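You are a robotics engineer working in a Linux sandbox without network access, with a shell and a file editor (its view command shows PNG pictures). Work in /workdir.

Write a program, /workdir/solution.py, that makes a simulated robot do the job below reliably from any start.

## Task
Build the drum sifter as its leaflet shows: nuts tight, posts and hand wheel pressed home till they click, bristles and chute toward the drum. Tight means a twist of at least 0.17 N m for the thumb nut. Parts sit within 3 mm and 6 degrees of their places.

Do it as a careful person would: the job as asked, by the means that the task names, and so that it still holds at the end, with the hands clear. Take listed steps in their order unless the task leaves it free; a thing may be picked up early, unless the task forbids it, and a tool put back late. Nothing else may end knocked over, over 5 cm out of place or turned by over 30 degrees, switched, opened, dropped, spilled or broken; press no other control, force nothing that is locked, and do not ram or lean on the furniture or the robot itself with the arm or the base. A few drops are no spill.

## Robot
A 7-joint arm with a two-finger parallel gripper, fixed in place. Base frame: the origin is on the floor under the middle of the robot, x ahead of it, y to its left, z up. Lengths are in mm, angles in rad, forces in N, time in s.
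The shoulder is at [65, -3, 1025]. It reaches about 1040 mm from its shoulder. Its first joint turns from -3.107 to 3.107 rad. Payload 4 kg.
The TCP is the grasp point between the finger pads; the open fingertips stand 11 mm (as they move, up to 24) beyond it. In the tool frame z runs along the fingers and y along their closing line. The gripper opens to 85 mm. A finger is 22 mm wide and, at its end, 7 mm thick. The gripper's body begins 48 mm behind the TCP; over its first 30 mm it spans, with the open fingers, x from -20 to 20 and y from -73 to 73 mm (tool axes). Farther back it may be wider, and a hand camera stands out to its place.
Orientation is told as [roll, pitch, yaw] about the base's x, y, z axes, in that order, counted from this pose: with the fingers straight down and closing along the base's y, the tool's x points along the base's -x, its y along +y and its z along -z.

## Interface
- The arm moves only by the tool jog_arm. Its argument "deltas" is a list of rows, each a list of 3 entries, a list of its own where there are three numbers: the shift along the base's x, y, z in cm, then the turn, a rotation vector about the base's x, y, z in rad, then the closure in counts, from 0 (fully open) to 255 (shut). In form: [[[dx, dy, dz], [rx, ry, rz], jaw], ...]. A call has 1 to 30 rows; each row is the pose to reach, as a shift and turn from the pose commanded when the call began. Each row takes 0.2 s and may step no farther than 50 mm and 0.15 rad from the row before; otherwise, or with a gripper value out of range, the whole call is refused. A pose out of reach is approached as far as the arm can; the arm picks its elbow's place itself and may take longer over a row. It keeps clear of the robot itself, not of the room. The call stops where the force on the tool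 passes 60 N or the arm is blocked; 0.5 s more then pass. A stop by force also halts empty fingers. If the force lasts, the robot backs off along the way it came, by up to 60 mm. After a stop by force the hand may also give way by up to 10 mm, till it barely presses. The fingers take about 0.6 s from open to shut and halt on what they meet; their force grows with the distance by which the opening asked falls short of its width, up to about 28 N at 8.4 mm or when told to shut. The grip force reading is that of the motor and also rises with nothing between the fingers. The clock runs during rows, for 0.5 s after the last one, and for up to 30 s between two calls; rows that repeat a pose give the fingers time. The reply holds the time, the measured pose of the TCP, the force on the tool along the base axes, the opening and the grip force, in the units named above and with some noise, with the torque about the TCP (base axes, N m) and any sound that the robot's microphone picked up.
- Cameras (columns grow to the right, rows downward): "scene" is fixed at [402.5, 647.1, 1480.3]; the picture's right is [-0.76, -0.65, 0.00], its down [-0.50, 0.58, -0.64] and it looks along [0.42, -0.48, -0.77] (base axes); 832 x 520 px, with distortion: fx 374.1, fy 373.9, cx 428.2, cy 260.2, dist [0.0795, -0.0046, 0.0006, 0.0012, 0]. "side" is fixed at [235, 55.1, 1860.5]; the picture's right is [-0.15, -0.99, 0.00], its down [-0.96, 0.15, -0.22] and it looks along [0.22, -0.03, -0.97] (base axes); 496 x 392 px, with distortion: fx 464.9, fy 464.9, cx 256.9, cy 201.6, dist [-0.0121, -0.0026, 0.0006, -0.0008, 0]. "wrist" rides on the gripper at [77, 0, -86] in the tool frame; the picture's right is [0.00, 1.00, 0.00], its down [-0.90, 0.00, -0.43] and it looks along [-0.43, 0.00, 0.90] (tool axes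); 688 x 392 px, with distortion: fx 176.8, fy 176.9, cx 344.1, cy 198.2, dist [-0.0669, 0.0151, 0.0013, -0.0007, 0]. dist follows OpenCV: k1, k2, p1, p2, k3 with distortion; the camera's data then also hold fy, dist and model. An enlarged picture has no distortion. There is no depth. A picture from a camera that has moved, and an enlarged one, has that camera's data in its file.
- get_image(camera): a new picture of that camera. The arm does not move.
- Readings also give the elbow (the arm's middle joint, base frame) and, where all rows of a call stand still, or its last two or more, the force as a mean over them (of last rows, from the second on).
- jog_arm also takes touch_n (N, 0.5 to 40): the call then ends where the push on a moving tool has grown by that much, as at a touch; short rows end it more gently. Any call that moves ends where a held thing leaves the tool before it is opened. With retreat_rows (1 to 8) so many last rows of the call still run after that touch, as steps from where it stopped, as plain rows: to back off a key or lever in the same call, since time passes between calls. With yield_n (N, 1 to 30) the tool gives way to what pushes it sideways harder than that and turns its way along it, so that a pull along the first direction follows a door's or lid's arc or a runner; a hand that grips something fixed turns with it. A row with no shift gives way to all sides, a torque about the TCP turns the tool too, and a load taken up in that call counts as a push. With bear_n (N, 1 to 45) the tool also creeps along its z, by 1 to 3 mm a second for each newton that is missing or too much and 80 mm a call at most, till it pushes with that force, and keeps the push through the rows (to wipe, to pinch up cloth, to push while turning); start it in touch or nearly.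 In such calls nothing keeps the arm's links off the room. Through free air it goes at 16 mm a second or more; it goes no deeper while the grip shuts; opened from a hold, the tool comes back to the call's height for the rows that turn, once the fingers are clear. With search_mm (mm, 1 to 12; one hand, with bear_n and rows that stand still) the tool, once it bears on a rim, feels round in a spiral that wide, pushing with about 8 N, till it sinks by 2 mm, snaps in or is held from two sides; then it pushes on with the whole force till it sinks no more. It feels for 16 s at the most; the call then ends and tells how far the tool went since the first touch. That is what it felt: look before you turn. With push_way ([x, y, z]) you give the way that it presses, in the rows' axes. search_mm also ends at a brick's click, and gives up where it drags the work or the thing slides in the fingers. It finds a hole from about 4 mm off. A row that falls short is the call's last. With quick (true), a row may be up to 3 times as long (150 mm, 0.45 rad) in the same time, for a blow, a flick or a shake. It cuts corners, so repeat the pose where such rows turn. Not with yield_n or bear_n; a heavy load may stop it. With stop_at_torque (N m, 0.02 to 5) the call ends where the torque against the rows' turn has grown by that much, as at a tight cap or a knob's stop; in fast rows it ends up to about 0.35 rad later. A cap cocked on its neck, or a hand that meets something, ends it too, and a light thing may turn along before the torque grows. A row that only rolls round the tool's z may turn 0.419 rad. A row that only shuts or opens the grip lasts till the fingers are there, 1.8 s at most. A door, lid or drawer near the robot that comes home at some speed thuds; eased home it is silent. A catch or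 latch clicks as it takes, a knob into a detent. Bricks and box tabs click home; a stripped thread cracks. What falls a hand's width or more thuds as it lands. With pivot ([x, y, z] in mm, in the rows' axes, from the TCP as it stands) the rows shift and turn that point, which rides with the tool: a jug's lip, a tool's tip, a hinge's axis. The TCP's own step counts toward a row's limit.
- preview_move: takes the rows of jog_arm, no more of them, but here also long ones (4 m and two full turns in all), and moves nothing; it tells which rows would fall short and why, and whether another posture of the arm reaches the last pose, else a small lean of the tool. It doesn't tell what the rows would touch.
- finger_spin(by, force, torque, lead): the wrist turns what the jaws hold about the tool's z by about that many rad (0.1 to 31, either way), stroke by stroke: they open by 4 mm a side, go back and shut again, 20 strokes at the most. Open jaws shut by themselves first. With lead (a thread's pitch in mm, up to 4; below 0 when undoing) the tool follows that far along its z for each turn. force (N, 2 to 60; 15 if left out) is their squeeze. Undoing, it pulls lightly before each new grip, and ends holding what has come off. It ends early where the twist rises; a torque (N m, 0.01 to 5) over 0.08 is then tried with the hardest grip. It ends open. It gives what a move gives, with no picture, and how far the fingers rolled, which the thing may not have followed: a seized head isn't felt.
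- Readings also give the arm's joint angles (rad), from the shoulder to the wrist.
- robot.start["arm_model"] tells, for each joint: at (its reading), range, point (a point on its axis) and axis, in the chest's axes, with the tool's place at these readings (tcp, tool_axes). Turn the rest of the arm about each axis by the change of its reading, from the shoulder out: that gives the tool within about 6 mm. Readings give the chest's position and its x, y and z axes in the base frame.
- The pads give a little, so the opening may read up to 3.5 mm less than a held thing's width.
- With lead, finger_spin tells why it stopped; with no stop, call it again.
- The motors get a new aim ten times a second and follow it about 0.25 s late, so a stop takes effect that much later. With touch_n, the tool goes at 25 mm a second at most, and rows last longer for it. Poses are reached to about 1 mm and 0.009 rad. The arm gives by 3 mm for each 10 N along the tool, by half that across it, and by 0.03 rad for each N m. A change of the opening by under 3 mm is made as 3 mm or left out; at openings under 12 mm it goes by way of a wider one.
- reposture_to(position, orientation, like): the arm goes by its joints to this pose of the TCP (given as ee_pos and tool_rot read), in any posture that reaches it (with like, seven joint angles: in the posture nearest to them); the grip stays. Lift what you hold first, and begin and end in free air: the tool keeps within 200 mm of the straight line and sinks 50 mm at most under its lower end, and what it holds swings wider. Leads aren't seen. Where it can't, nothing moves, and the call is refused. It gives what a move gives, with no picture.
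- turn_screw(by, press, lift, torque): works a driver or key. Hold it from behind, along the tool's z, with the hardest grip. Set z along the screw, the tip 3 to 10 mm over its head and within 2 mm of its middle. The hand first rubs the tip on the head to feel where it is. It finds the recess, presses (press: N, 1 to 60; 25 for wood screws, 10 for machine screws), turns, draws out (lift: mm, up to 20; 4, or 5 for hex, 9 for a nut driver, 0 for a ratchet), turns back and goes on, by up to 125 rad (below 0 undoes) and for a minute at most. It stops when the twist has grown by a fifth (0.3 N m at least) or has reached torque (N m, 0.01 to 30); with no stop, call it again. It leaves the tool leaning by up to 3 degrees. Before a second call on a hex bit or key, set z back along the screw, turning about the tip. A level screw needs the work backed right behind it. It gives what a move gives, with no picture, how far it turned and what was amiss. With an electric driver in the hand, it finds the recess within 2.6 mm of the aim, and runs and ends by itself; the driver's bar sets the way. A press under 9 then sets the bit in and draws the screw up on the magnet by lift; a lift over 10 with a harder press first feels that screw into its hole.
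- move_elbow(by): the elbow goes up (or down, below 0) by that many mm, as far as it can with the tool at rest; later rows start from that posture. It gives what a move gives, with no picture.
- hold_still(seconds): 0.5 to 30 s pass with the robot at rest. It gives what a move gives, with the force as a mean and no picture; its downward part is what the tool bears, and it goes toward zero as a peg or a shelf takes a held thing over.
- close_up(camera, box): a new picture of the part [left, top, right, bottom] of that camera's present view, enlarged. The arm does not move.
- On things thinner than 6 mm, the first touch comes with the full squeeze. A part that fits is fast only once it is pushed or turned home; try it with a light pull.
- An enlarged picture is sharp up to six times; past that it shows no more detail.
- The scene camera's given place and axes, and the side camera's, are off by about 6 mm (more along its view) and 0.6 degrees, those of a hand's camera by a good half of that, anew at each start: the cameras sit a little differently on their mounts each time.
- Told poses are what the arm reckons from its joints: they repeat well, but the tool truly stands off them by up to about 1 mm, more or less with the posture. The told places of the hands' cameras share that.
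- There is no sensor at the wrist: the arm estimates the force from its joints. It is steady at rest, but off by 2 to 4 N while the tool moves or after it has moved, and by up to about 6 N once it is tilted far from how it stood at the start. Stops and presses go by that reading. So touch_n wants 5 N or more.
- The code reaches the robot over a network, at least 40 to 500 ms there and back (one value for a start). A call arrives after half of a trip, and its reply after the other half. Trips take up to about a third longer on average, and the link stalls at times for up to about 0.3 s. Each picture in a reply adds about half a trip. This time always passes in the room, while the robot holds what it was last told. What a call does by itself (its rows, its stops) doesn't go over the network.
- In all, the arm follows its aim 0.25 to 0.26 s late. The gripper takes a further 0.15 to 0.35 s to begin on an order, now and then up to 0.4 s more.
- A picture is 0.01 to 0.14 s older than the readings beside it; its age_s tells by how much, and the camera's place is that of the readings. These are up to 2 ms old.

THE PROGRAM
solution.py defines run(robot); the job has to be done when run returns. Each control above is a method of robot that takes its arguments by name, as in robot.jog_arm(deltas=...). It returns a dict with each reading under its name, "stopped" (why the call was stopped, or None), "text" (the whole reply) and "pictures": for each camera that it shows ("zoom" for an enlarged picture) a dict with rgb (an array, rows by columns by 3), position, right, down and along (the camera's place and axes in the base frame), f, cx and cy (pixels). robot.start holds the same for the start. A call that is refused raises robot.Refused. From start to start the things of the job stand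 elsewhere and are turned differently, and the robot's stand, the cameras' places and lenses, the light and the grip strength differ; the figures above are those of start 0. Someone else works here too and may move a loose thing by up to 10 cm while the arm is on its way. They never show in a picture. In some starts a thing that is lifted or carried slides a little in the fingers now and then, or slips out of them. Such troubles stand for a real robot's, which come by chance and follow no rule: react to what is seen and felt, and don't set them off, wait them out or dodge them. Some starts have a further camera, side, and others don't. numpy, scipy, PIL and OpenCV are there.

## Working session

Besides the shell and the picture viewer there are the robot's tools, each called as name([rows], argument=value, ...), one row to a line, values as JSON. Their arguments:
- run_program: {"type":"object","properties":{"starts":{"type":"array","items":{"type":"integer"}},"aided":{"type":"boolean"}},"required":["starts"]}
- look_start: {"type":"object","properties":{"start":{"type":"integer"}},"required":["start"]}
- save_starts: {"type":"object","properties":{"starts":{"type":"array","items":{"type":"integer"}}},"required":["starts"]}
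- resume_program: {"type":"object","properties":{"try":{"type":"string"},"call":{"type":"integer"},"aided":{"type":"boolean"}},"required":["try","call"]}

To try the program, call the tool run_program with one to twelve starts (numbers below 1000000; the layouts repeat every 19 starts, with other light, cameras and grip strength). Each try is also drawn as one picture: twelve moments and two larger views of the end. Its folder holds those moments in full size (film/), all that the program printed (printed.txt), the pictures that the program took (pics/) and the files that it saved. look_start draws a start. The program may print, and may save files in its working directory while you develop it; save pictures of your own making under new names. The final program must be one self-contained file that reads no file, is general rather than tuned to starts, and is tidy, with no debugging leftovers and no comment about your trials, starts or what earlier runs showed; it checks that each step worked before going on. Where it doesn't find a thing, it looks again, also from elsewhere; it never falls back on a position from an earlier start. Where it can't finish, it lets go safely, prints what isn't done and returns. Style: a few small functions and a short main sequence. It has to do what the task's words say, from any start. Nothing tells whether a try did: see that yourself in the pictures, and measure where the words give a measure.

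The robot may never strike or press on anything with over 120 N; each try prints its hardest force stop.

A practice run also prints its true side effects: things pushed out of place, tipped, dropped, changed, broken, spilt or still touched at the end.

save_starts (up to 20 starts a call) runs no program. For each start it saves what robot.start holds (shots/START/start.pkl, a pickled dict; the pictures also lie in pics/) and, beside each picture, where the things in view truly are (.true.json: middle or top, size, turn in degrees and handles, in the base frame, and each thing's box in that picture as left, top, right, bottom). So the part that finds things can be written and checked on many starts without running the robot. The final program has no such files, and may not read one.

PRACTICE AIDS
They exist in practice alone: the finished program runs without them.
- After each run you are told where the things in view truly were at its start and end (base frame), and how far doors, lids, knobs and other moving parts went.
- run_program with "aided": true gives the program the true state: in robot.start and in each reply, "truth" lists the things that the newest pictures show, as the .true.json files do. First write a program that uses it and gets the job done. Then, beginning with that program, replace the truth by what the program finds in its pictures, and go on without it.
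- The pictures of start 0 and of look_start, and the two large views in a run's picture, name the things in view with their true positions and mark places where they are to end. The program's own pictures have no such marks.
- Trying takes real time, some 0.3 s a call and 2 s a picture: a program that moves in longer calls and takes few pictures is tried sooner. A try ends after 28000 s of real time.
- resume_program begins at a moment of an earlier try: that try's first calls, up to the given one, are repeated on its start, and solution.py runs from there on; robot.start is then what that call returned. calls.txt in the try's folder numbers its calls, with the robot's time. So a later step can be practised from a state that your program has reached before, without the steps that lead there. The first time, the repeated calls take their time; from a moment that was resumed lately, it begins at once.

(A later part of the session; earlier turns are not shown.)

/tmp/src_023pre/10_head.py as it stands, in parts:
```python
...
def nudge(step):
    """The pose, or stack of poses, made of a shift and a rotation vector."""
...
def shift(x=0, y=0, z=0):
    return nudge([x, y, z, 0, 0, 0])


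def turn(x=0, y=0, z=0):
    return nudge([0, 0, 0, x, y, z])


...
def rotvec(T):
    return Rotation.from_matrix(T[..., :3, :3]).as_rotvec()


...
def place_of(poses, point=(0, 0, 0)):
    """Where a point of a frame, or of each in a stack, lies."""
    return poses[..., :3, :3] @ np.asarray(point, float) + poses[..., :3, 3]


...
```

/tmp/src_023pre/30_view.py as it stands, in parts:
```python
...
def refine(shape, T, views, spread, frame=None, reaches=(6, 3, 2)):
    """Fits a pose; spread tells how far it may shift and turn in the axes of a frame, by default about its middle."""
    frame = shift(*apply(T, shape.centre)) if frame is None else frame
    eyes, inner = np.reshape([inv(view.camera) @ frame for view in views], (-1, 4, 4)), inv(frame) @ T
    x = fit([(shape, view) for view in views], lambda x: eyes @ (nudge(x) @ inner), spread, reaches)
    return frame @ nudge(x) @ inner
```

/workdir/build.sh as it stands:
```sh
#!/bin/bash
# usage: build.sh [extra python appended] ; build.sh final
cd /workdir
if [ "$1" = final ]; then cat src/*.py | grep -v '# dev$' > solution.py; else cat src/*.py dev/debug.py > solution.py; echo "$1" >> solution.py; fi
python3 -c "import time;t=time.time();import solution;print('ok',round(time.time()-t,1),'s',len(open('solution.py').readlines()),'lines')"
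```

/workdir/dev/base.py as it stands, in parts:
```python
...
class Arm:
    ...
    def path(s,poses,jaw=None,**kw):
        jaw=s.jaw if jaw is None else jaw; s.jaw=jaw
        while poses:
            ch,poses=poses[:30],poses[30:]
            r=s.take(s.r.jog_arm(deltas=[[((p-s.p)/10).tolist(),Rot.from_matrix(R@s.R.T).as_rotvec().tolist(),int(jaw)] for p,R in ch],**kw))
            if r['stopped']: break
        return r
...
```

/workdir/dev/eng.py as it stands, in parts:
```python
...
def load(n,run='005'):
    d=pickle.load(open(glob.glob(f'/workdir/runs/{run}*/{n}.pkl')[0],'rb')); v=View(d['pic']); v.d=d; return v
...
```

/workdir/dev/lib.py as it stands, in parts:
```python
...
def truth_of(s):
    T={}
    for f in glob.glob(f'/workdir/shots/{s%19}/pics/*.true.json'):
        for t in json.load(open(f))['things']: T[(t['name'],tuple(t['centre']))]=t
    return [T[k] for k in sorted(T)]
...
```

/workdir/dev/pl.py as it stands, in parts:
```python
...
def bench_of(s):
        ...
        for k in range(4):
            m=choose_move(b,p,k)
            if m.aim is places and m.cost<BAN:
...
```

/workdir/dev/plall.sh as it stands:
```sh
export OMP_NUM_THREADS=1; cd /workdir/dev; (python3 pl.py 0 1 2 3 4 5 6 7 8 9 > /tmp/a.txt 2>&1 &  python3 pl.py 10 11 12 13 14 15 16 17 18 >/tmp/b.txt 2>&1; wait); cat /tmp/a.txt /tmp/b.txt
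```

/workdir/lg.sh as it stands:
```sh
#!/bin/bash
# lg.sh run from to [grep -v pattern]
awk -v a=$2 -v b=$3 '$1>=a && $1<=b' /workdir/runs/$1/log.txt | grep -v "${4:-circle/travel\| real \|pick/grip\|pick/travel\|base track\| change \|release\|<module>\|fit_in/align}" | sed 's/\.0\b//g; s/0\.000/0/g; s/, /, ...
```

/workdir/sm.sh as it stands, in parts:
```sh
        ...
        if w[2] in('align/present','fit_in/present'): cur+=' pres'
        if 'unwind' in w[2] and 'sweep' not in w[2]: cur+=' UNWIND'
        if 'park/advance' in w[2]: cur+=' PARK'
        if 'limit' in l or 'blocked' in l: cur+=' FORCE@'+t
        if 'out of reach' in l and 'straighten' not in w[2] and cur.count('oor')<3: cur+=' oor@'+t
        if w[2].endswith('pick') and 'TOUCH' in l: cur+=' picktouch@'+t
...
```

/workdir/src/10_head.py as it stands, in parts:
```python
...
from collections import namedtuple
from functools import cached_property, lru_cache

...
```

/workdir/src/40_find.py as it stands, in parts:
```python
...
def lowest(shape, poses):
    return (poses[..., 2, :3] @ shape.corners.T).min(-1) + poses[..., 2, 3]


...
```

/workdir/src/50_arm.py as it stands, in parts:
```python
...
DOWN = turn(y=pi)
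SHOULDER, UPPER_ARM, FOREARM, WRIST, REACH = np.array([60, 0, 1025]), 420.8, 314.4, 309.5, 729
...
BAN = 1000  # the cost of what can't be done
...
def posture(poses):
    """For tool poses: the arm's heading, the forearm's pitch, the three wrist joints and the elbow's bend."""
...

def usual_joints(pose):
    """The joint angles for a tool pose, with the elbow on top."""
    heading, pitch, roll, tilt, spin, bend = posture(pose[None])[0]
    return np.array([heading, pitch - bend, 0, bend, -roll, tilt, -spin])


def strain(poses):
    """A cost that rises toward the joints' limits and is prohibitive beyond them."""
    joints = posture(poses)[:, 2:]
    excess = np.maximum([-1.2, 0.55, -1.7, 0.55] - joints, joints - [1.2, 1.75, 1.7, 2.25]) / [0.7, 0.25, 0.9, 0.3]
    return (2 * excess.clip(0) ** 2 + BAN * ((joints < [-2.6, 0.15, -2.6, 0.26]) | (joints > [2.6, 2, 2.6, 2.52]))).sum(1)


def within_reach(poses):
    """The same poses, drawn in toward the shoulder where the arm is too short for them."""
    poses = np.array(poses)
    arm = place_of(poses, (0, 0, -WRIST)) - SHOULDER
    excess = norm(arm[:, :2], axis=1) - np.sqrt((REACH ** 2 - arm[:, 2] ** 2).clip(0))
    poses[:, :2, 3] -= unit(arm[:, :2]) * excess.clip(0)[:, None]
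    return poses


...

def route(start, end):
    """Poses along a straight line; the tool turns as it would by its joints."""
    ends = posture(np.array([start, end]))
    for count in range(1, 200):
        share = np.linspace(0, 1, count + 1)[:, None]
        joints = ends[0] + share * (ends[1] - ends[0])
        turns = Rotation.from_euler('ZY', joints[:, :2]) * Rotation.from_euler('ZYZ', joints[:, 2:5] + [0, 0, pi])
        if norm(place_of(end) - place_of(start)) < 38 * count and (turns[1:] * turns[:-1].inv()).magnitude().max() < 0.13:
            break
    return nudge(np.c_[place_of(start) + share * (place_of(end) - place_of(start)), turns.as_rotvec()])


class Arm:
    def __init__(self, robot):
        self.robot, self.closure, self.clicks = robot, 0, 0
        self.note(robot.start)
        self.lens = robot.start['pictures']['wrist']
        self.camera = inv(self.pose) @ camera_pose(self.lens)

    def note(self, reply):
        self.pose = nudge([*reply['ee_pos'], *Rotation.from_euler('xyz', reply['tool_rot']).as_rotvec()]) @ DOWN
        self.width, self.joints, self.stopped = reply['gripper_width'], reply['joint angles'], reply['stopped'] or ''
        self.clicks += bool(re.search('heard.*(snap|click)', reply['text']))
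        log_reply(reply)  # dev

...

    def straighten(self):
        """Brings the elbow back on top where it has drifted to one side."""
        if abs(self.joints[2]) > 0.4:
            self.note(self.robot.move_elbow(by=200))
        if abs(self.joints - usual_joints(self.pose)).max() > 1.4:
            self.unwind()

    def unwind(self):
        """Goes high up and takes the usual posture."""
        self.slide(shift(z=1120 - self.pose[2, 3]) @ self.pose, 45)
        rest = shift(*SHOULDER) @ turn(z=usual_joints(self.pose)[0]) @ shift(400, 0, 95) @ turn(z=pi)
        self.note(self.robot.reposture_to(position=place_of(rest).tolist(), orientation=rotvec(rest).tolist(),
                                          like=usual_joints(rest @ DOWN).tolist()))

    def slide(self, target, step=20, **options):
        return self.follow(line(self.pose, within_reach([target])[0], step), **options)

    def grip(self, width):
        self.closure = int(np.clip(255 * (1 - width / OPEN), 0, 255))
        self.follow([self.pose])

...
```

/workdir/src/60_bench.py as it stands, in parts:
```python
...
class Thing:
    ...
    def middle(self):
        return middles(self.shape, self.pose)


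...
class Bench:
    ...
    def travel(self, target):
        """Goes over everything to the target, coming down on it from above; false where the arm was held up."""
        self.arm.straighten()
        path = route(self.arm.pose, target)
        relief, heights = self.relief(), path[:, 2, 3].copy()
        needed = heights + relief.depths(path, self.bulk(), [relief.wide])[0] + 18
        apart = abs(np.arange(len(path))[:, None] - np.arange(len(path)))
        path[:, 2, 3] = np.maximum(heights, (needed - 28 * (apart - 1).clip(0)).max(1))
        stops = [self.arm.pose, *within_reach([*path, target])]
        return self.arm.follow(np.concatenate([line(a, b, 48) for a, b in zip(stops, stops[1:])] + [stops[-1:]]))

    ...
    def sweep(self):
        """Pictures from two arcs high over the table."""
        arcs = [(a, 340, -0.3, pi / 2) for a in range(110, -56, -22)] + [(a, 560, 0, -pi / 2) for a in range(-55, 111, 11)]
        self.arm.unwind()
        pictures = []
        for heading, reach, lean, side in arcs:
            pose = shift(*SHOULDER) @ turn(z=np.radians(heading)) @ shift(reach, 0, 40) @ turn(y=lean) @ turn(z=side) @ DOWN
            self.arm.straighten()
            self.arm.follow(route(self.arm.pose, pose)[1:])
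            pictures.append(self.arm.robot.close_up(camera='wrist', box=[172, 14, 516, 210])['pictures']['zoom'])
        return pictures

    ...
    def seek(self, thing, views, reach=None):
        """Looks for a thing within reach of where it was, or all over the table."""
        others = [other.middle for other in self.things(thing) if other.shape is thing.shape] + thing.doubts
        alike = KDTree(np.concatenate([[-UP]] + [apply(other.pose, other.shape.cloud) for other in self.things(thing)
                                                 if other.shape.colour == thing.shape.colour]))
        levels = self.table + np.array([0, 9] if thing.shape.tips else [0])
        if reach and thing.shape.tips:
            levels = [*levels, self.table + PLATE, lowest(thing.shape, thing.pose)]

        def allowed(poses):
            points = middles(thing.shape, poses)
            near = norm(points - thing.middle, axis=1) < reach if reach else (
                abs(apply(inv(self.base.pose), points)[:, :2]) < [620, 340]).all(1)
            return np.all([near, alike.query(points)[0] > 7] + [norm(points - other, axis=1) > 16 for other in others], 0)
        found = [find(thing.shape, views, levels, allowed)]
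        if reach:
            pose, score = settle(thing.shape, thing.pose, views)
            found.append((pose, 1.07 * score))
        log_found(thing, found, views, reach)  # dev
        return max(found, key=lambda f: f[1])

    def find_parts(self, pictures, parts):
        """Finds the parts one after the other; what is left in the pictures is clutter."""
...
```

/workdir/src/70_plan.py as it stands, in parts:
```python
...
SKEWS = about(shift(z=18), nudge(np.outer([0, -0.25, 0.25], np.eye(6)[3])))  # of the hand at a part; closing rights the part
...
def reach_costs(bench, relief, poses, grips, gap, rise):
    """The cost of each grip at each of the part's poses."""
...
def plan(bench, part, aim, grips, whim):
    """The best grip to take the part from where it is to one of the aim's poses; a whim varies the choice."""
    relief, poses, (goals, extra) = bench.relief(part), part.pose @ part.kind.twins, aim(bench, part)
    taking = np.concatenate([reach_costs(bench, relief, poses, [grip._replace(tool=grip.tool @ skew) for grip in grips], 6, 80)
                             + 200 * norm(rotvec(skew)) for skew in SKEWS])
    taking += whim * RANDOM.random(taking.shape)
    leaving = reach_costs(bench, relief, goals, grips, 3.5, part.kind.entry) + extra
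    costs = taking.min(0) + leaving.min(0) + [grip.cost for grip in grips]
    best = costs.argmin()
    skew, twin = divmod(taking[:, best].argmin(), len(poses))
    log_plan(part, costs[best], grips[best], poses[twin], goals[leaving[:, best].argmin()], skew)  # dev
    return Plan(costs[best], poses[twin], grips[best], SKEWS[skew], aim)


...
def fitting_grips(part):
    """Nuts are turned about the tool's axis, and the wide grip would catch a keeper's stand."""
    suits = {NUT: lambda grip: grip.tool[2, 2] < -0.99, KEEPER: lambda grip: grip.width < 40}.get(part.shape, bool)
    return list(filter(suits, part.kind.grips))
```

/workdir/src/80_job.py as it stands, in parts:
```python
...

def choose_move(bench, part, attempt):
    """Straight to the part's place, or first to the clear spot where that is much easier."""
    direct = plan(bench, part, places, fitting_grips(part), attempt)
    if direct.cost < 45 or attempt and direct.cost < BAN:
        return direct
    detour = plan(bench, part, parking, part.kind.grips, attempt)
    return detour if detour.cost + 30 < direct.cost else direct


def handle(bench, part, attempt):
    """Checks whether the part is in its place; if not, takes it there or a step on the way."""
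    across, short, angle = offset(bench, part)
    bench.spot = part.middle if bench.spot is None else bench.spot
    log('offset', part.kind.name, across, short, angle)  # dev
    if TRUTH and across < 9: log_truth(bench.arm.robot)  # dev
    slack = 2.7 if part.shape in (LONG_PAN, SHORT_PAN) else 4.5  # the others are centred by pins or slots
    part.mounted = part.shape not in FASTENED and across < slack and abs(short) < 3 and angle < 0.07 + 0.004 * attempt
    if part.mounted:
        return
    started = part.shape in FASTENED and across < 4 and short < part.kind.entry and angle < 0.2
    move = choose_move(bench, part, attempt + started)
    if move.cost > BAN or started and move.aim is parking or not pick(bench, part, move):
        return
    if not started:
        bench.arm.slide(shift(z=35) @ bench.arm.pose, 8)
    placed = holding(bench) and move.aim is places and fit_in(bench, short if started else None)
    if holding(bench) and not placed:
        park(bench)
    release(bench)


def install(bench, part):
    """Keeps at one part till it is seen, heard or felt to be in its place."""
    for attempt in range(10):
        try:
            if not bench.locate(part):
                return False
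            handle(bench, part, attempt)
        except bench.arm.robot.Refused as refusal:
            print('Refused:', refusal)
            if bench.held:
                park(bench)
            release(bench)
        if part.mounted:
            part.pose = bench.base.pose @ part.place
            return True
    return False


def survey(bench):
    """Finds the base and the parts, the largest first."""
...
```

```bash
cd /workdir; cp -r src /tmp/src_025; python3 - <<'E'
import sys; sys.path.insert(0,'/workdir/dev'); from ed import *
s=open(A).read()
a=s.index('def usual_joints'); b=s.index('def strain')
s=s[:a]+s[b:]
a=s.index('def route('); b=s.index('class Arm')
s=s[:a]+'''def route(start, end, spin):
    """Poses on an arc about the shoulder; the tool turns as it would by its joints, of which the last is at spin."""
    poses = np.array([start, end])
    x, y, z = (place_of(poses) - SHOULDER).T
    ends = np.c_[posture(poses)[:, :5], np.arctan2(y, x), np.hypot(x, y), z]
    ends[0, 4] = np.unwrap([-spin, ends[0, 4]])[1]
    for count in range(2, 200):
        joints, (bearing, radius, z) = np.linspace(*ends[:, :5], count), np.linspace(*ends[:, 5:], count).T
        turns = Rotation.from_euler('ZY', joints[:, :2]) * Rotation.from_euler('ZYZ', joints[:, 2:] + [0, 0, pi])
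        points = SHOULDER + np.c_[radius * np.cos(bearing), radius * np.sin(bearing), z]
        if norm(np.diff(points, axis=0), axis=1).max() < 38 and (turns[1:] * turns[:-1].inv()).magnitude().max() < 0.13:
            break
    return nudge(np.c_[points, turns.as_rotvec()])


'''+s[b:]
a=s.index('    def straighten'); b=s.index('    def slide')
s=s[:a]+'''    def raise_elbow(self):
        if abs(self.joints[2]) > 0.4:
            self.note(self.robot.move_elbow(by=200))

    def straighten(self):
        """Brings the elbow back on top; where the arm is twisted too far for that, by way of a pose high up."""
        self.raise_elbow()
        if max(abs(self.joints[2]), abs(self.joints[4]) / 2) > 1.3:
            self.slide(shift(z=1120 - self.pose[2, 3]) @ self.pose, 45)
            rest = shift(*SHOULDER) @ turn(z=posture(self.pose[None])[0, 0].clip(-0.8, 0.8)) @ shift(420, 0, 95) @ turn(z=pi)
            heading, pitch, _, tilt, _, bend = posture(rest[None] @ DOWN)[0]
            with suppress(self.robot.Refused):
                self.note(self.robot.reposture_to(position=place_of(rest).tolist(), orientation=rotvec(rest).tolist(),
                                                  like=[heading, pitch - bend, 0, bend, 0, tilt, 0]))

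'''+s[b:]
open(A,'w').write(s)
sub(H,'from functools','from contextlib import suppress\nfrom functools')
sub(B,"path = route(self.arm.pose, target)","path = route(self.arm.pose, target, self.arm.joints[6])")
sub(B,"range(110, -56, -22)]","range(99, -56, -22)]")
sub(B,"        self.arm.unwind()\n","        self.arm.slide(shift(z=1065 - self.arm.pose[2, 3]) @ self.arm.pose, 45)\n")
sub(B,"route(self.arm.pose, pose)[1:]","route(self.arm.pose, pose, self.arm.joints[6])[1:]")
sub(J,"        arm.straighten()\n","        arm.raise_elbow()\n")
sub(B,"""        return max(found, key=lambda f: f[1])

    def find_parts""","""        pose, score = max(found, key=lambda f: f[1])
        if reach and lowest(thing.shape, pose) < self.table - 1:
            pose = shift(z=self.table - lowest(thing.shape, pose)) @ pose
            pose = refine(thing.shape, pose, views, [2, 2, 0, 0, 0, 1 / thing.shape.radius])
        return pose, score

    def find_parts""")
sub(J,"across < slack and abs(short) < 3 and angle < 0.07 + 0.004 * attempt","across < slack and -6 < short < 3 and angle < 0.07 + attempt / 400")
sub(J,"for attempt in range(10):\n        try:","for attempt in range(14):\n        try:")
sub(J,'''def choose_move(bench, part, attempt):
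    """Straight to the part's place, or first to the clear spot where that is much easier."""
    direct = plan(bench, part, places, fitting_grips(part), attempt)
    if direct.cost < 45 or attempt and direct.cost < BAN:
        return direct''','''def choose_move(bench, part, attempt, started):
    """Straight to the part's place, or first to the clear spot where that is much easier."""
    direct = plan(bench, part, places, fitting_grips(part), attempt)
    parked = attempt and norm(part.middle[:2] - bench.spot[:2]) < 50
    if direct.cost < (BAN if started or parked else 45):
        return direct''')
sub(J,"choose_move(bench, part, attempt + started)","choose_move(bench, part, attempt, started)")
sub(P,"""    taking = np.concatenate([reach_costs(bench, relief, poses, [grip._replace(tool=grip.tool @ skew) for grip in grips], 6, 80)
                             + 200 * norm(rotvec(skew)) for skew in SKEWS])
""","""    own = np.array([grip.cost for grip in grips])
    taking = np.concatenate([reach_costs(bench, relief, poses, [grip._replace(tool=grip.tool @ skew) for grip in grips], 6, 80)
                             + (200 + 40 * own) * norm(rotvec(skew)) for skew in SKEWS])
""")
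sub(P,"costs = taking.min(0) + leaving.min(0) + [grip.cost for grip in grips]","costs = taking.min(0) + leaving.min(0) + own")
sub('/workdir/dev/pl.py','choose_move(b,p,k)','choose_move(b,p,k,False)')
sub('/workdir/sm.sh',"if 'unwind' in w[2] and 'sweep' not in w[2]: cur+=' UNWIND'","if w[2].endswith('straighten'): cur+=' UNWIND'")
sub('/workdir/sm.sh',"'straighten' not in w[2]","'elbow' not in w[2]")
E
./build.sh ''; head -12 dev/lib.py; bash dev/plall.sh
```

```text
ok 1.6 s 1411 lines
import glob,pickle,json,time,sys
for _f in sorted(glob.glob('/workdir/src/*.py')): exec(compile(open(_f).read(),_f,'exec'))
np.set_printoptions(precision=3,suppress=True,linewidth=170)
D=pi/180
def log(*a): pass
log_hold=log_found=log
import os
os.system('rm -f /workdir/pics/a.png')
def survey_of(s,mount=np.eye(4)):
    d=pickle.load(open(f'/workdir/sv/{s}.pkl','rb')); P=[v['pic'] for v in d['views']]; w=wood_of(P); return [View(p,mount,w) for p in P]
def truth_of(s):
    T={}
0: | keeper 21 | nut P17 0 | nut P5 0 | wheel 25[30,60,48,,up-0.00] t 3
1: | keeper 21 | keeper P88[45,30,80,,up0.97] 6 | nut P32[12,30,23,,up0.97] 0 | nut P19[30,30,23] 0 | brush 21 t 3
2: | keeper 126[15,15,18,s,up1.00] | keeper P45[30,15,80,,up0.97] 8 t 3
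3: | nut P14 0 | nut P24[30,30,23] 0 | wheel 23[30,60,48,,up-0.00] t 3
4: | keeper P21 5 | nut P12 0 | nut P52[33,45,23,,up0.97] 0 | wheel 22[30,60,48,,up-0.00] t 3
5: | nut P6 3 | wheel 28[30,60,48,,up-0.00] t 2
6: | nut P4 1 t 2
7: | nut P12 1 | wheel 23[45,45,48,,up-0.00] t 2
8: | keeper 23 | keeper P61[45,30,80,,up0.97] 11 | nut P19 4 | wheel 24[30,60,48,,up-0.00] t 3
9: | nut P11 1 | nut P10 1 | nut P15[30,30,23] 1 | wheel 21[45,52,48,,up-0.00] t 3
10: | nut P16[30,30,23] 0 | nut P34[45,45,23] 0 | wheel 23[45,45,48,,up0.00] t 3
11: | keeper 21 | nut P34[45,30,23,,up0.97] 1 t 2
12: | nut P12 1 | nut P3 1 | wheel 22[35,60,48,,up-0.00] t 3
13: | nut P20 2 t 2
14: | keeper 20 | nut P24[30,30,23] 0 | wheel 21[45,47,48,,up0.00] | hopper 22[1,30,58] t 2
15: | nut P5 2 | nut P15 2 t 3
16: | keeper 34[30,30,18] t 2
17: | nut P3 1 | wheel 25[45,45,48,,up-0.00] t 2
18: | stand P1002 P1002 P1003 P1003 FAIL | keeper 38[30,30,18] | wheel 28[45,52,48,,up-0.00] t 4
```

```bash
cd /workdir/dev; cat > /tmp/t.py <<'E'
import sys; sys.path.insert(0,'/workdir/dev')
from pl import *
b=bench_of(18)
print(sorted(f for f in glob.glob('/workdir/runs/*/survey.pkl') if int(f.split('start')[1].split('/')[0])%19==18))
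for p in b.parts[:5]: print(p.kind.name, p.middle, rotvec(p.pose), lowest(p.shape,p.pose))
for t in truth_of(18): print(t['name'],t['centre'],t['tilt'],t['yaw'])
E
python3 /tmp/t.py; cd ..; ./sm.sh $(ls runs | grep -E 'start(18|37)$' | tail -2) | cut -c1-600
```

```text
['/workdir/runs/014_start18/survey.pkl', '/workdir/runs/021_start37/survey.pkl', '/workdir/runs/022_start37/survey.pkl']
long pan [188.997 371.423 755.   ] [0.    0.    2.426] 740.0
short pan [270.749 276.726 755.   ] [ 0.    -0.    -0.691] 740.0
stand [141. 714. 799.] [ 0.     0.    -0.785] 749.0
stand [141. 714. 799.] [ 0.     0.    -0.785] 749.0
drum [435.121  86.333 801.   ] [ 0.     0.    -0.846] 749.0
axle keeper [213.0, 857.0, 746.0] 0 -24.0
axle keeper [276.0, 654.0, 755.0] 0 -167.0
drum brush [517.0, 221.0, 758.0] 0 -46.0
drum stand [141.0, 714.0, 799.0] 0 -45.0
drum stand [177.0, 679.0, 799.0] 0 -45.0
feed hopper [58.0, 489.0, 787.0] 0 45.0
hand wheel [704.0, 371.0, 752.0] 0 110.0
long catch pan [190.0, 372.0, 755.0] 0 -41.0
mesh drum [436.0, 86.0, 802.0] 90 -139.0
metal post [558.0, 331.0, 824.0] 0 -46.0
metal post [593.0, 295.0, 824.0] 0 -46.0
short catch pan [272.0, 277.0, 755.0] 0 -40.0
thumb nut [40.0, 414.0, 747.0] 0 14.0
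thumb nut [98.0, 532.0, 747.0] 0 141.0
thumb nut [107.0, 634.0, 756.0] 0 134.0
thumb nut [235.0, 569.0, 756.0] 0 128.0
== 021_start37   133 real 354 cpu 110 MB 498 | robot s 133 real 354 
 oor@8 UNWIND oor@16 UNWIND oor@20 UNWIND UNWIND UNWIND UNWIND UNWIND UNWIND UNWIND
== 022_start37  2106 real 2012 cpu 177 MB 583 | robot s 2106 real 2012 
 oor@8 UNWIND oor@18 UNWIND oor@22 UNWIND UNWIND UNWIND UNWIND UNWIND UNWIND stand0.21 stand0.23 | 131 long: @ s-2 UNWIND oor@215 [0.5 0.2 0.00] | 220 short: @ s0 UNWIND oor@272 UNWIND oor@276 [0.4 -0.6 0.00] | 281 stand: UNWIND oor@295 wide0.59 @ UNWIND oor@321 s111 feel s12 feel s0 [3.0 -0.3 0.01] s111 feel s1 [0.5 -0.6 0.00] | 451 stand: UNWIND oor@460 UNWIND oor@467 FORCE@478 wide0.59 @ s1 [1.1 -0.2 0.00] | 544 drum: @ s1 [1.9 0.7 0.01] | 595 keeper: @ s11 feel s0 [0.6 0.4 0.00] | 654 keeper: @ p49 p31 g45 s1 UNWIND oor@705 UNWIND oor@709 [0.4 0.3 0.01] | 713 nut: @ UNWIND oor@729 s7 r16 U
```

```bash
cd /workdir; ./lg.sh 022_start37 451 495 ' real ' 330; grep -l 'blocked\|limit' runs/02[2-5]*/log.txt; grep -h 'blocked\|limit' runs/02[2-5]*/log.txt | cut -c1-260
```

```text
  451   . circle/travel [392.5,316.4,929.9] F [0.1,-0.2,-0.7] w 25.2 q [-0.3,0.8,1.4,-0.1] 
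  451 found stand 105 [0.22,0.63] <457.1 351.6 757.6 | 0 0 -0.791> moved [-0.3,0.4,-1.8] pics [38,39]
  451 offset stand 0.463 -0.571 0.00185
  451 ==== PART stand <-120 0 18 | 0 0 0>
  457   . circle/travel [185.5,682.7,869.7] F [1.8,0.5,-1] w 25.2 q [-0.5,1,1.2,-0.1] 
  460   . travel/straighten [185.6,682.6,869.6] F [1.6,-1.1,-1.8] w 25.2 q [-0.1,0.6,1,0.1] out of reach,approached as far as the arm can: row 1
  464   . circle/travel [204.1,682.7,870.7] F [0.2,-0.6,-2.3] w 25.2 q [-0.4,-0.1,1.4,-0] 
  464 found stand 105 [0.57,0.08] <139.7 713.7 749.3 | 0 0 -0.784> moved [-54.7,-76.6,19.8] pics [40,41]
  467   . travel/straighten [203.7,682.6,870.5] F [2,-0.1,0.1] w 25.2 q [-0.2,-0.3,1.4,0.1] out of reach,approached as far as the arm can: row 1
  470   . circle/travel [205.6,567.7,1012] F [0.4,-0.6,-0.6] w 25.2 q [-0.3,-0.3,1.4,0.1] 
  475   . circle/travel [30.5,690.1,1001.2] F [0.8,0.4,-2] w 25.2 q [0,0.5,1.5,0.1] 
  478   . circle/travel [62.4,627.3,995] F [0.5,-0.2,-1.1] w 25.2 q [-0.1,0.6,1.2,-0.1] stops so far: 1 stopped in row 5: the arm was blocked (arm near the robot's body)
  478 found stand 260 [0.55,0.59] <139.9 714 748.9 | -0 0 -0.783> moved [0.2,0.4,-0.4] pics [42,43,44]
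  484   . circle/travel [130.1,606.7,888.7] F [2,-1.8,-0.8] w 25.2 q [-0.1,0.7,1,-0.1] stops so far: 1
  489   . circle/travel [134.5,624.2,908] F [-1.1,-1.3,1.1] w 25.2 q [-0.4,-0.3,1.2,-0.3] stops so far: 1
  489 found stand 105 [0.58,0.59] <140 714.5 749.1 | 0 0 -0.784> moved [0.1,0.4,0.2] pics [45,46]
  489 offset stand 242 -9.02 0.00928
  489 plan 1.1 skew 0 w 18 gc 0 lean [15,15] q [[-0.2,1,0.8,0.9],[-0.2,0.6,0.6,1.6]]
  493   . pick/grip [134.5,624.2,907.9] F [-1,-1.3,1.3] w 30.2 q [-0.4,-0.3,1.2,-0.3] stops so far: 1
runs/022_start37/log.txt
  478   . circle/travel [62.4, 627.3, 995.0] F [0.5, -0.2, -1.1] w 25.2 q [-0.1, 0.6, 1.2, -0.1] stops so far: 1 stopped in row 5: the arm was blocked (arm near the robot's body)
```

```bash
cd /workdir; ls runs/022_start37 | grep -v '^[dv][0-9]' ; ls runs/022_start37/film | head -20; grep -h "body" runs/02[2-5]*/log.txt | grep -v sweep | cut -c1-330; grep -h "body" runs/025_start41/log.txt | cut -c100-500; grep -n "body" runs/022_start37/calls.txt | head -3 | cut -c1-400
```

```text
calib.pkl
calls.txt
film
film.png
log.txt
pics
printed.txt
solution.py
survey.pkl
00_0s.png
01_48s.png
02_81s.png
03_175s.png
04_287s.png
05_405s.png
06_633s.png
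07_893s.png
08_1182s.png
09_1510s.png
10_1764s.png
11_2106s.png
  478   . circle/travel [62.4, 627.3, 995.0] F [0.5, -0.2, -1.1] w 25.2 q [-0.1, 0.6, 1.2, -0.1] stops so far: 1 stopped in row 5: the arm was blocked (arm near the robot's body)
t of reach, approached as far as the arm can: row 15 (row 15: the arm would meet the robot's body; short by 11.0 mm and 0.017 rad)
```

View /workdir/start0/pics/000_scene.png

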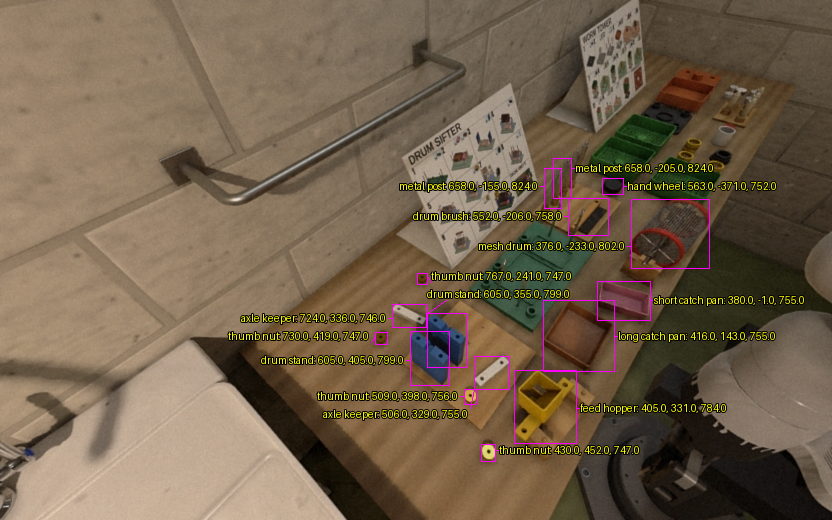

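```bash
cd /workdir; python3 -c "
import cv2,numpy as np
a=[cv2.imread('runs/022_start37/film/'+f) for f in ('00_0s.png','05_405s.png')]
print(a[0].shape)
cv2.imwrite('pics/a.png',np.hstack([cv2.resize(x,None,fx=640/x.shape[1],fy=640/x.shape[1]) for x in a]))"; python3 - <<'E'
import pickle
s=pickle.load(open('/workdir/shots/113/start.pkl','rb'))
for k,p in s['pictures'].items(): print(k,p['position'])
s=pickle.load(open('/workdir/shots/100/start.pkl','rb'))
for k,p in s['pictures'].items(): print(k,p['position'])
E
```

```text
(400, 640, 3)
scene [  53.3  500.3 1319.4]
wrist [ 348.3  177.5 1147. ]
side [ -71.9  441.9 1869.7]
scene [  53.8  647.7 1481. ]
wrist [ 362.   139.5 1175.7]
side [ 582.3   39.3 2264.8]
```

View /workdir/pics/a.png

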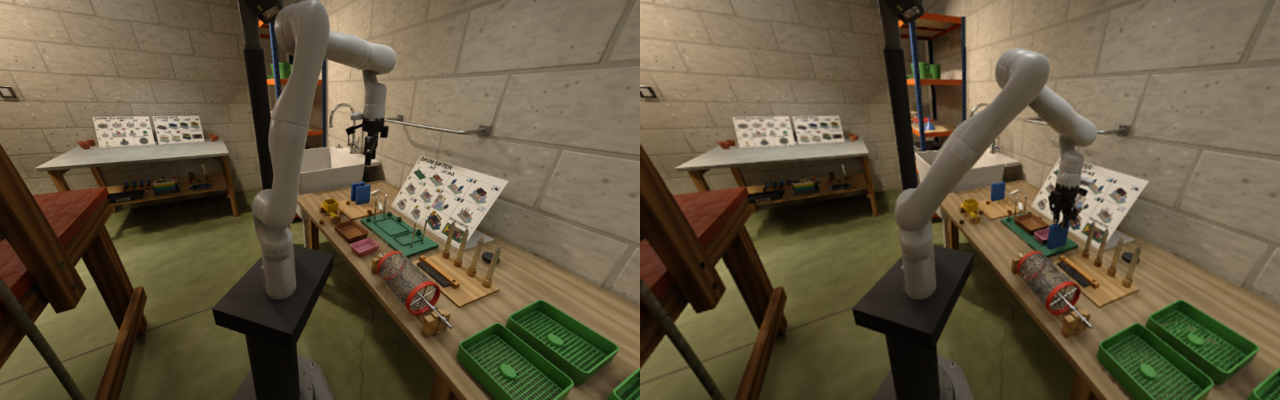

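```bash
cd /workdir; grep "body" runs/02[2-5]*/log.txt | sed 's/F \[.*w / /; s/out of reach.*can://' | cut -c6-200 | head -30; grep 'survey/sweep' runs/025_start43/log.txt | tail -4 | cut -c1-150
```

```text
022_start20/log.txt:    9   . survey/sweep [-31.2, 317.2, 1064.3]  23: the arm would meet the robot's body; short by 25.0 mm and 0.122 rad)
022_start20/log.txt:  286   . locate/sweep [-46.2, 323.6, 1065.2]  14: the arm would meet the robot's body; short by 12.0 mm and 0.035 rad)
022_start20/log.txt:  373   . locate/sweep [-41.7, 324.2, 1064.9]  17: the arm would meet the robot's body; short by 15.0 mm and 0.052 rad)
022_start21/log.txt:    6   . survey/sweep [-30.1, 320.9, 1065.5]  22: the arm would meet the robot's body; short by 9.0 mm and 0.07 rad)
022_start23/log.txt:    8   . survey/sweep [21.7, 257.1, 1064.9]  24: the arm would meet the robot's body; short by 17.0 mm and 0.087 rad)
022_start23/log.txt: 1818   . locate/sweep [13.7, 281.3, 1065.6]  16: the arm would meet the robot's body; short by 6.0 mm and 0.017 rad)
022_start23/log.txt: 1887   . locate/sweep [7.2, 282.3, 1065.2]  25: the arm would meet the robot's body; short by 36.0 mm and 0.052 rad)
022_start27/log.txt:    8   . survey/sweep [26.9, 241.9, 1065.2]  23: the arm would meet the robot's body; short by 8.0 mm and 0.035 rad)
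022_start30/log.txt:   10   . survey/sweep [8.6, 284.8, 1064.6]  21: the arm would meet the robot's body; short by 23.0 mm and 0.122 rad)
022_start30/log.txt:  268   . locate/sweep [-23.6, 320.6, 1065.4]  16: the arm would meet the robot's body; short by 34.0 mm and 0.035 rad)
022_start30/log.txt:  413   . locate/sweep [-28.3, 322.3, 1065.3]  18: the arm would meet the robot's body; short by 29.0 mm and 0.052 rad)
022_start30/log.txt:  479   . locate/sweep [-32.6, 320.5, 1065.9]  18: the arm would meet the robot's body; short by 24.0 mm and 0.087 rad)
022_start37/log.txt:    8   . survey/sweep [-42.1, 322.6, 1065.2]  22: the arm would meet the robot's body; short by 14.0 mm and 0.122 rad)
022_start37/log.txt:  478   . circle/travel [62.4, 627.3, 995.0]  5: the arm was blocked (arm near the robot's body)
023_start40/log.txt:   10   . survey/sweep [-52.7, 324.1, 1064.8]  22: the arm would meet the robot's body; short by 6.0 mm and 0.122 rad)
023_start42/log.txt:    8   . survey/sweep [21.1, 258.9, 1065.1]  24: the arm would meet the robot's body; short by 16.0 mm and 0.07 rad)
023_start49/log.txt:   10   . survey/sweep [5.6, 290.2, 1064.6]  21: the arm would meet the robot's body; short by 23.0 mm and 0.122 rad)
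023_start52/log.txt:    7   . survey/sweep [-40.6, 320.8, 1064.7]  23: the arm would meet the robot's body; short by 15.0 mm and 0.122 rad)
025_start108/log.txt:   14   . survey/sweep [30.2, 223.7, 1075.1]  16: the arm would meet the robot's body; short by 20.0 mm and 0.035 rad)
025_start110/log.txt:   12   . survey/sweep [14.8, 276.1, 1072.3]  14: the arm would meet the robot's body; short by 8.0 mm and 0.0 rad)
025_start39/log.txt:   13   . survey/sweep [12.5, 271.7, 1071.9]  15: the arm would meet the robot's body; short by 11.0 mm and 0.017 rad)
025_start41/log.txt:   14   . survey/sweep [12.8, 274.0, 1072.5]  15: the arm would meet the robot's body; short by 11.0 mm and 0.017 rad)
025_start43/log.txt:   11   . survey/sweep [-45.3, 320.6, 1067.1]  8: the arm would meet the robot's body; short by 12.0 mm and 0.035 rad)
   59   . survey/sweep [186.3, 545.5, 1064.6] F [-0.3, -1.7, 0.2] w 85.1 q [-0.2, 0.1, 1.6, 1.5] 
   61   . survey/sweep [80.5, 560.2, 1065.5] F [-1.3, -1.5, -0.8] w 85.1 q [-0.3, 0.2, 1.6, 1.5] 
   63   . survey/sweep [-28.6, 553.3, 1064.1] F [0.6, -2.5, -0.2] w 85.1 q [-0.3, 0.2, 1.6, 1.5] 
   65   . survey/sweep [-131.5, 526.1, 1065.9] F [1.9, -1.3, -1.7] w 85.1 q [-0.4, 0.2, 1.6, 1.4] 
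```

```bash
cd /workdir; python3 - <<'E'
import sys; sys.path.insert(0,'/workdir/dev'); from ed import *
s=open(A).read()
a=s.index('def strain'); b=s.index('def within_reach')
s=s[:a]+'''def strain(poses):
    """A cost that rises toward the joints' limits and the robot's mast, and is prohibitive beyond them."""
    joints = np.delete(posture(poses), 1, 1)
    excess = np.maximum([-1.5, -1.2, 0.55, -1.7, 0.55] - joints, joints - [1.5, 1.2, 1.75, 1.7, 2.25]) / [0.2, 0.7, 0.25, 0.9, 0.3]
    beyond = (joints < [-2.2, -2.6, 0.15, -2.6, 0.26]) | (joints > [2.2, 2.6, 2, 2.6, 2.52])
    return (2 * excess.clip(0) ** 2 + BAN * beyond).sum(1)


'''+s[b:]
open(A,'w').write(s)
E
./build.sh ''; cd dev; cat > /tmp/t.py <<'E'
import sys; sys.path.insert(0,'/workdir/dev')
from lib import *
a=shift(500,-200,900)@turn(z=1)@DOWN; b=shift(100,500,1000)@turn(z=-1)@turn(y=.3)@DOWN
for spin in (-posture(a[None])[0,4],):
    r=route(a,b,spin); print(len(r), abs(r[0]-a).max(), abs(r[-1]-b).max()); print(posture(r)[::6])
r=route(a,a,-posture(a[None])[0,4]); print(len(r))
E
python3 /tmp/t.py
```

```text
ok 1.7 s 1412 lines
34 5.684341886080802e-14 5.684341886080802e-14
[[-0.427  2.155  0.     0.986  1.715  1.602]
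 [-0.103  2.12   0.046  0.985  1.237  1.606]
 [ 0.222  2.086  0.093  0.982  0.761  1.611]
 [ 0.547  2.054  0.139  0.978  0.284  1.615]
 [ 0.873  2.023  0.186  0.973 -0.192  1.621]
 [ 1.199  1.993  0.233  0.966 -0.667  1.627]]
2
```

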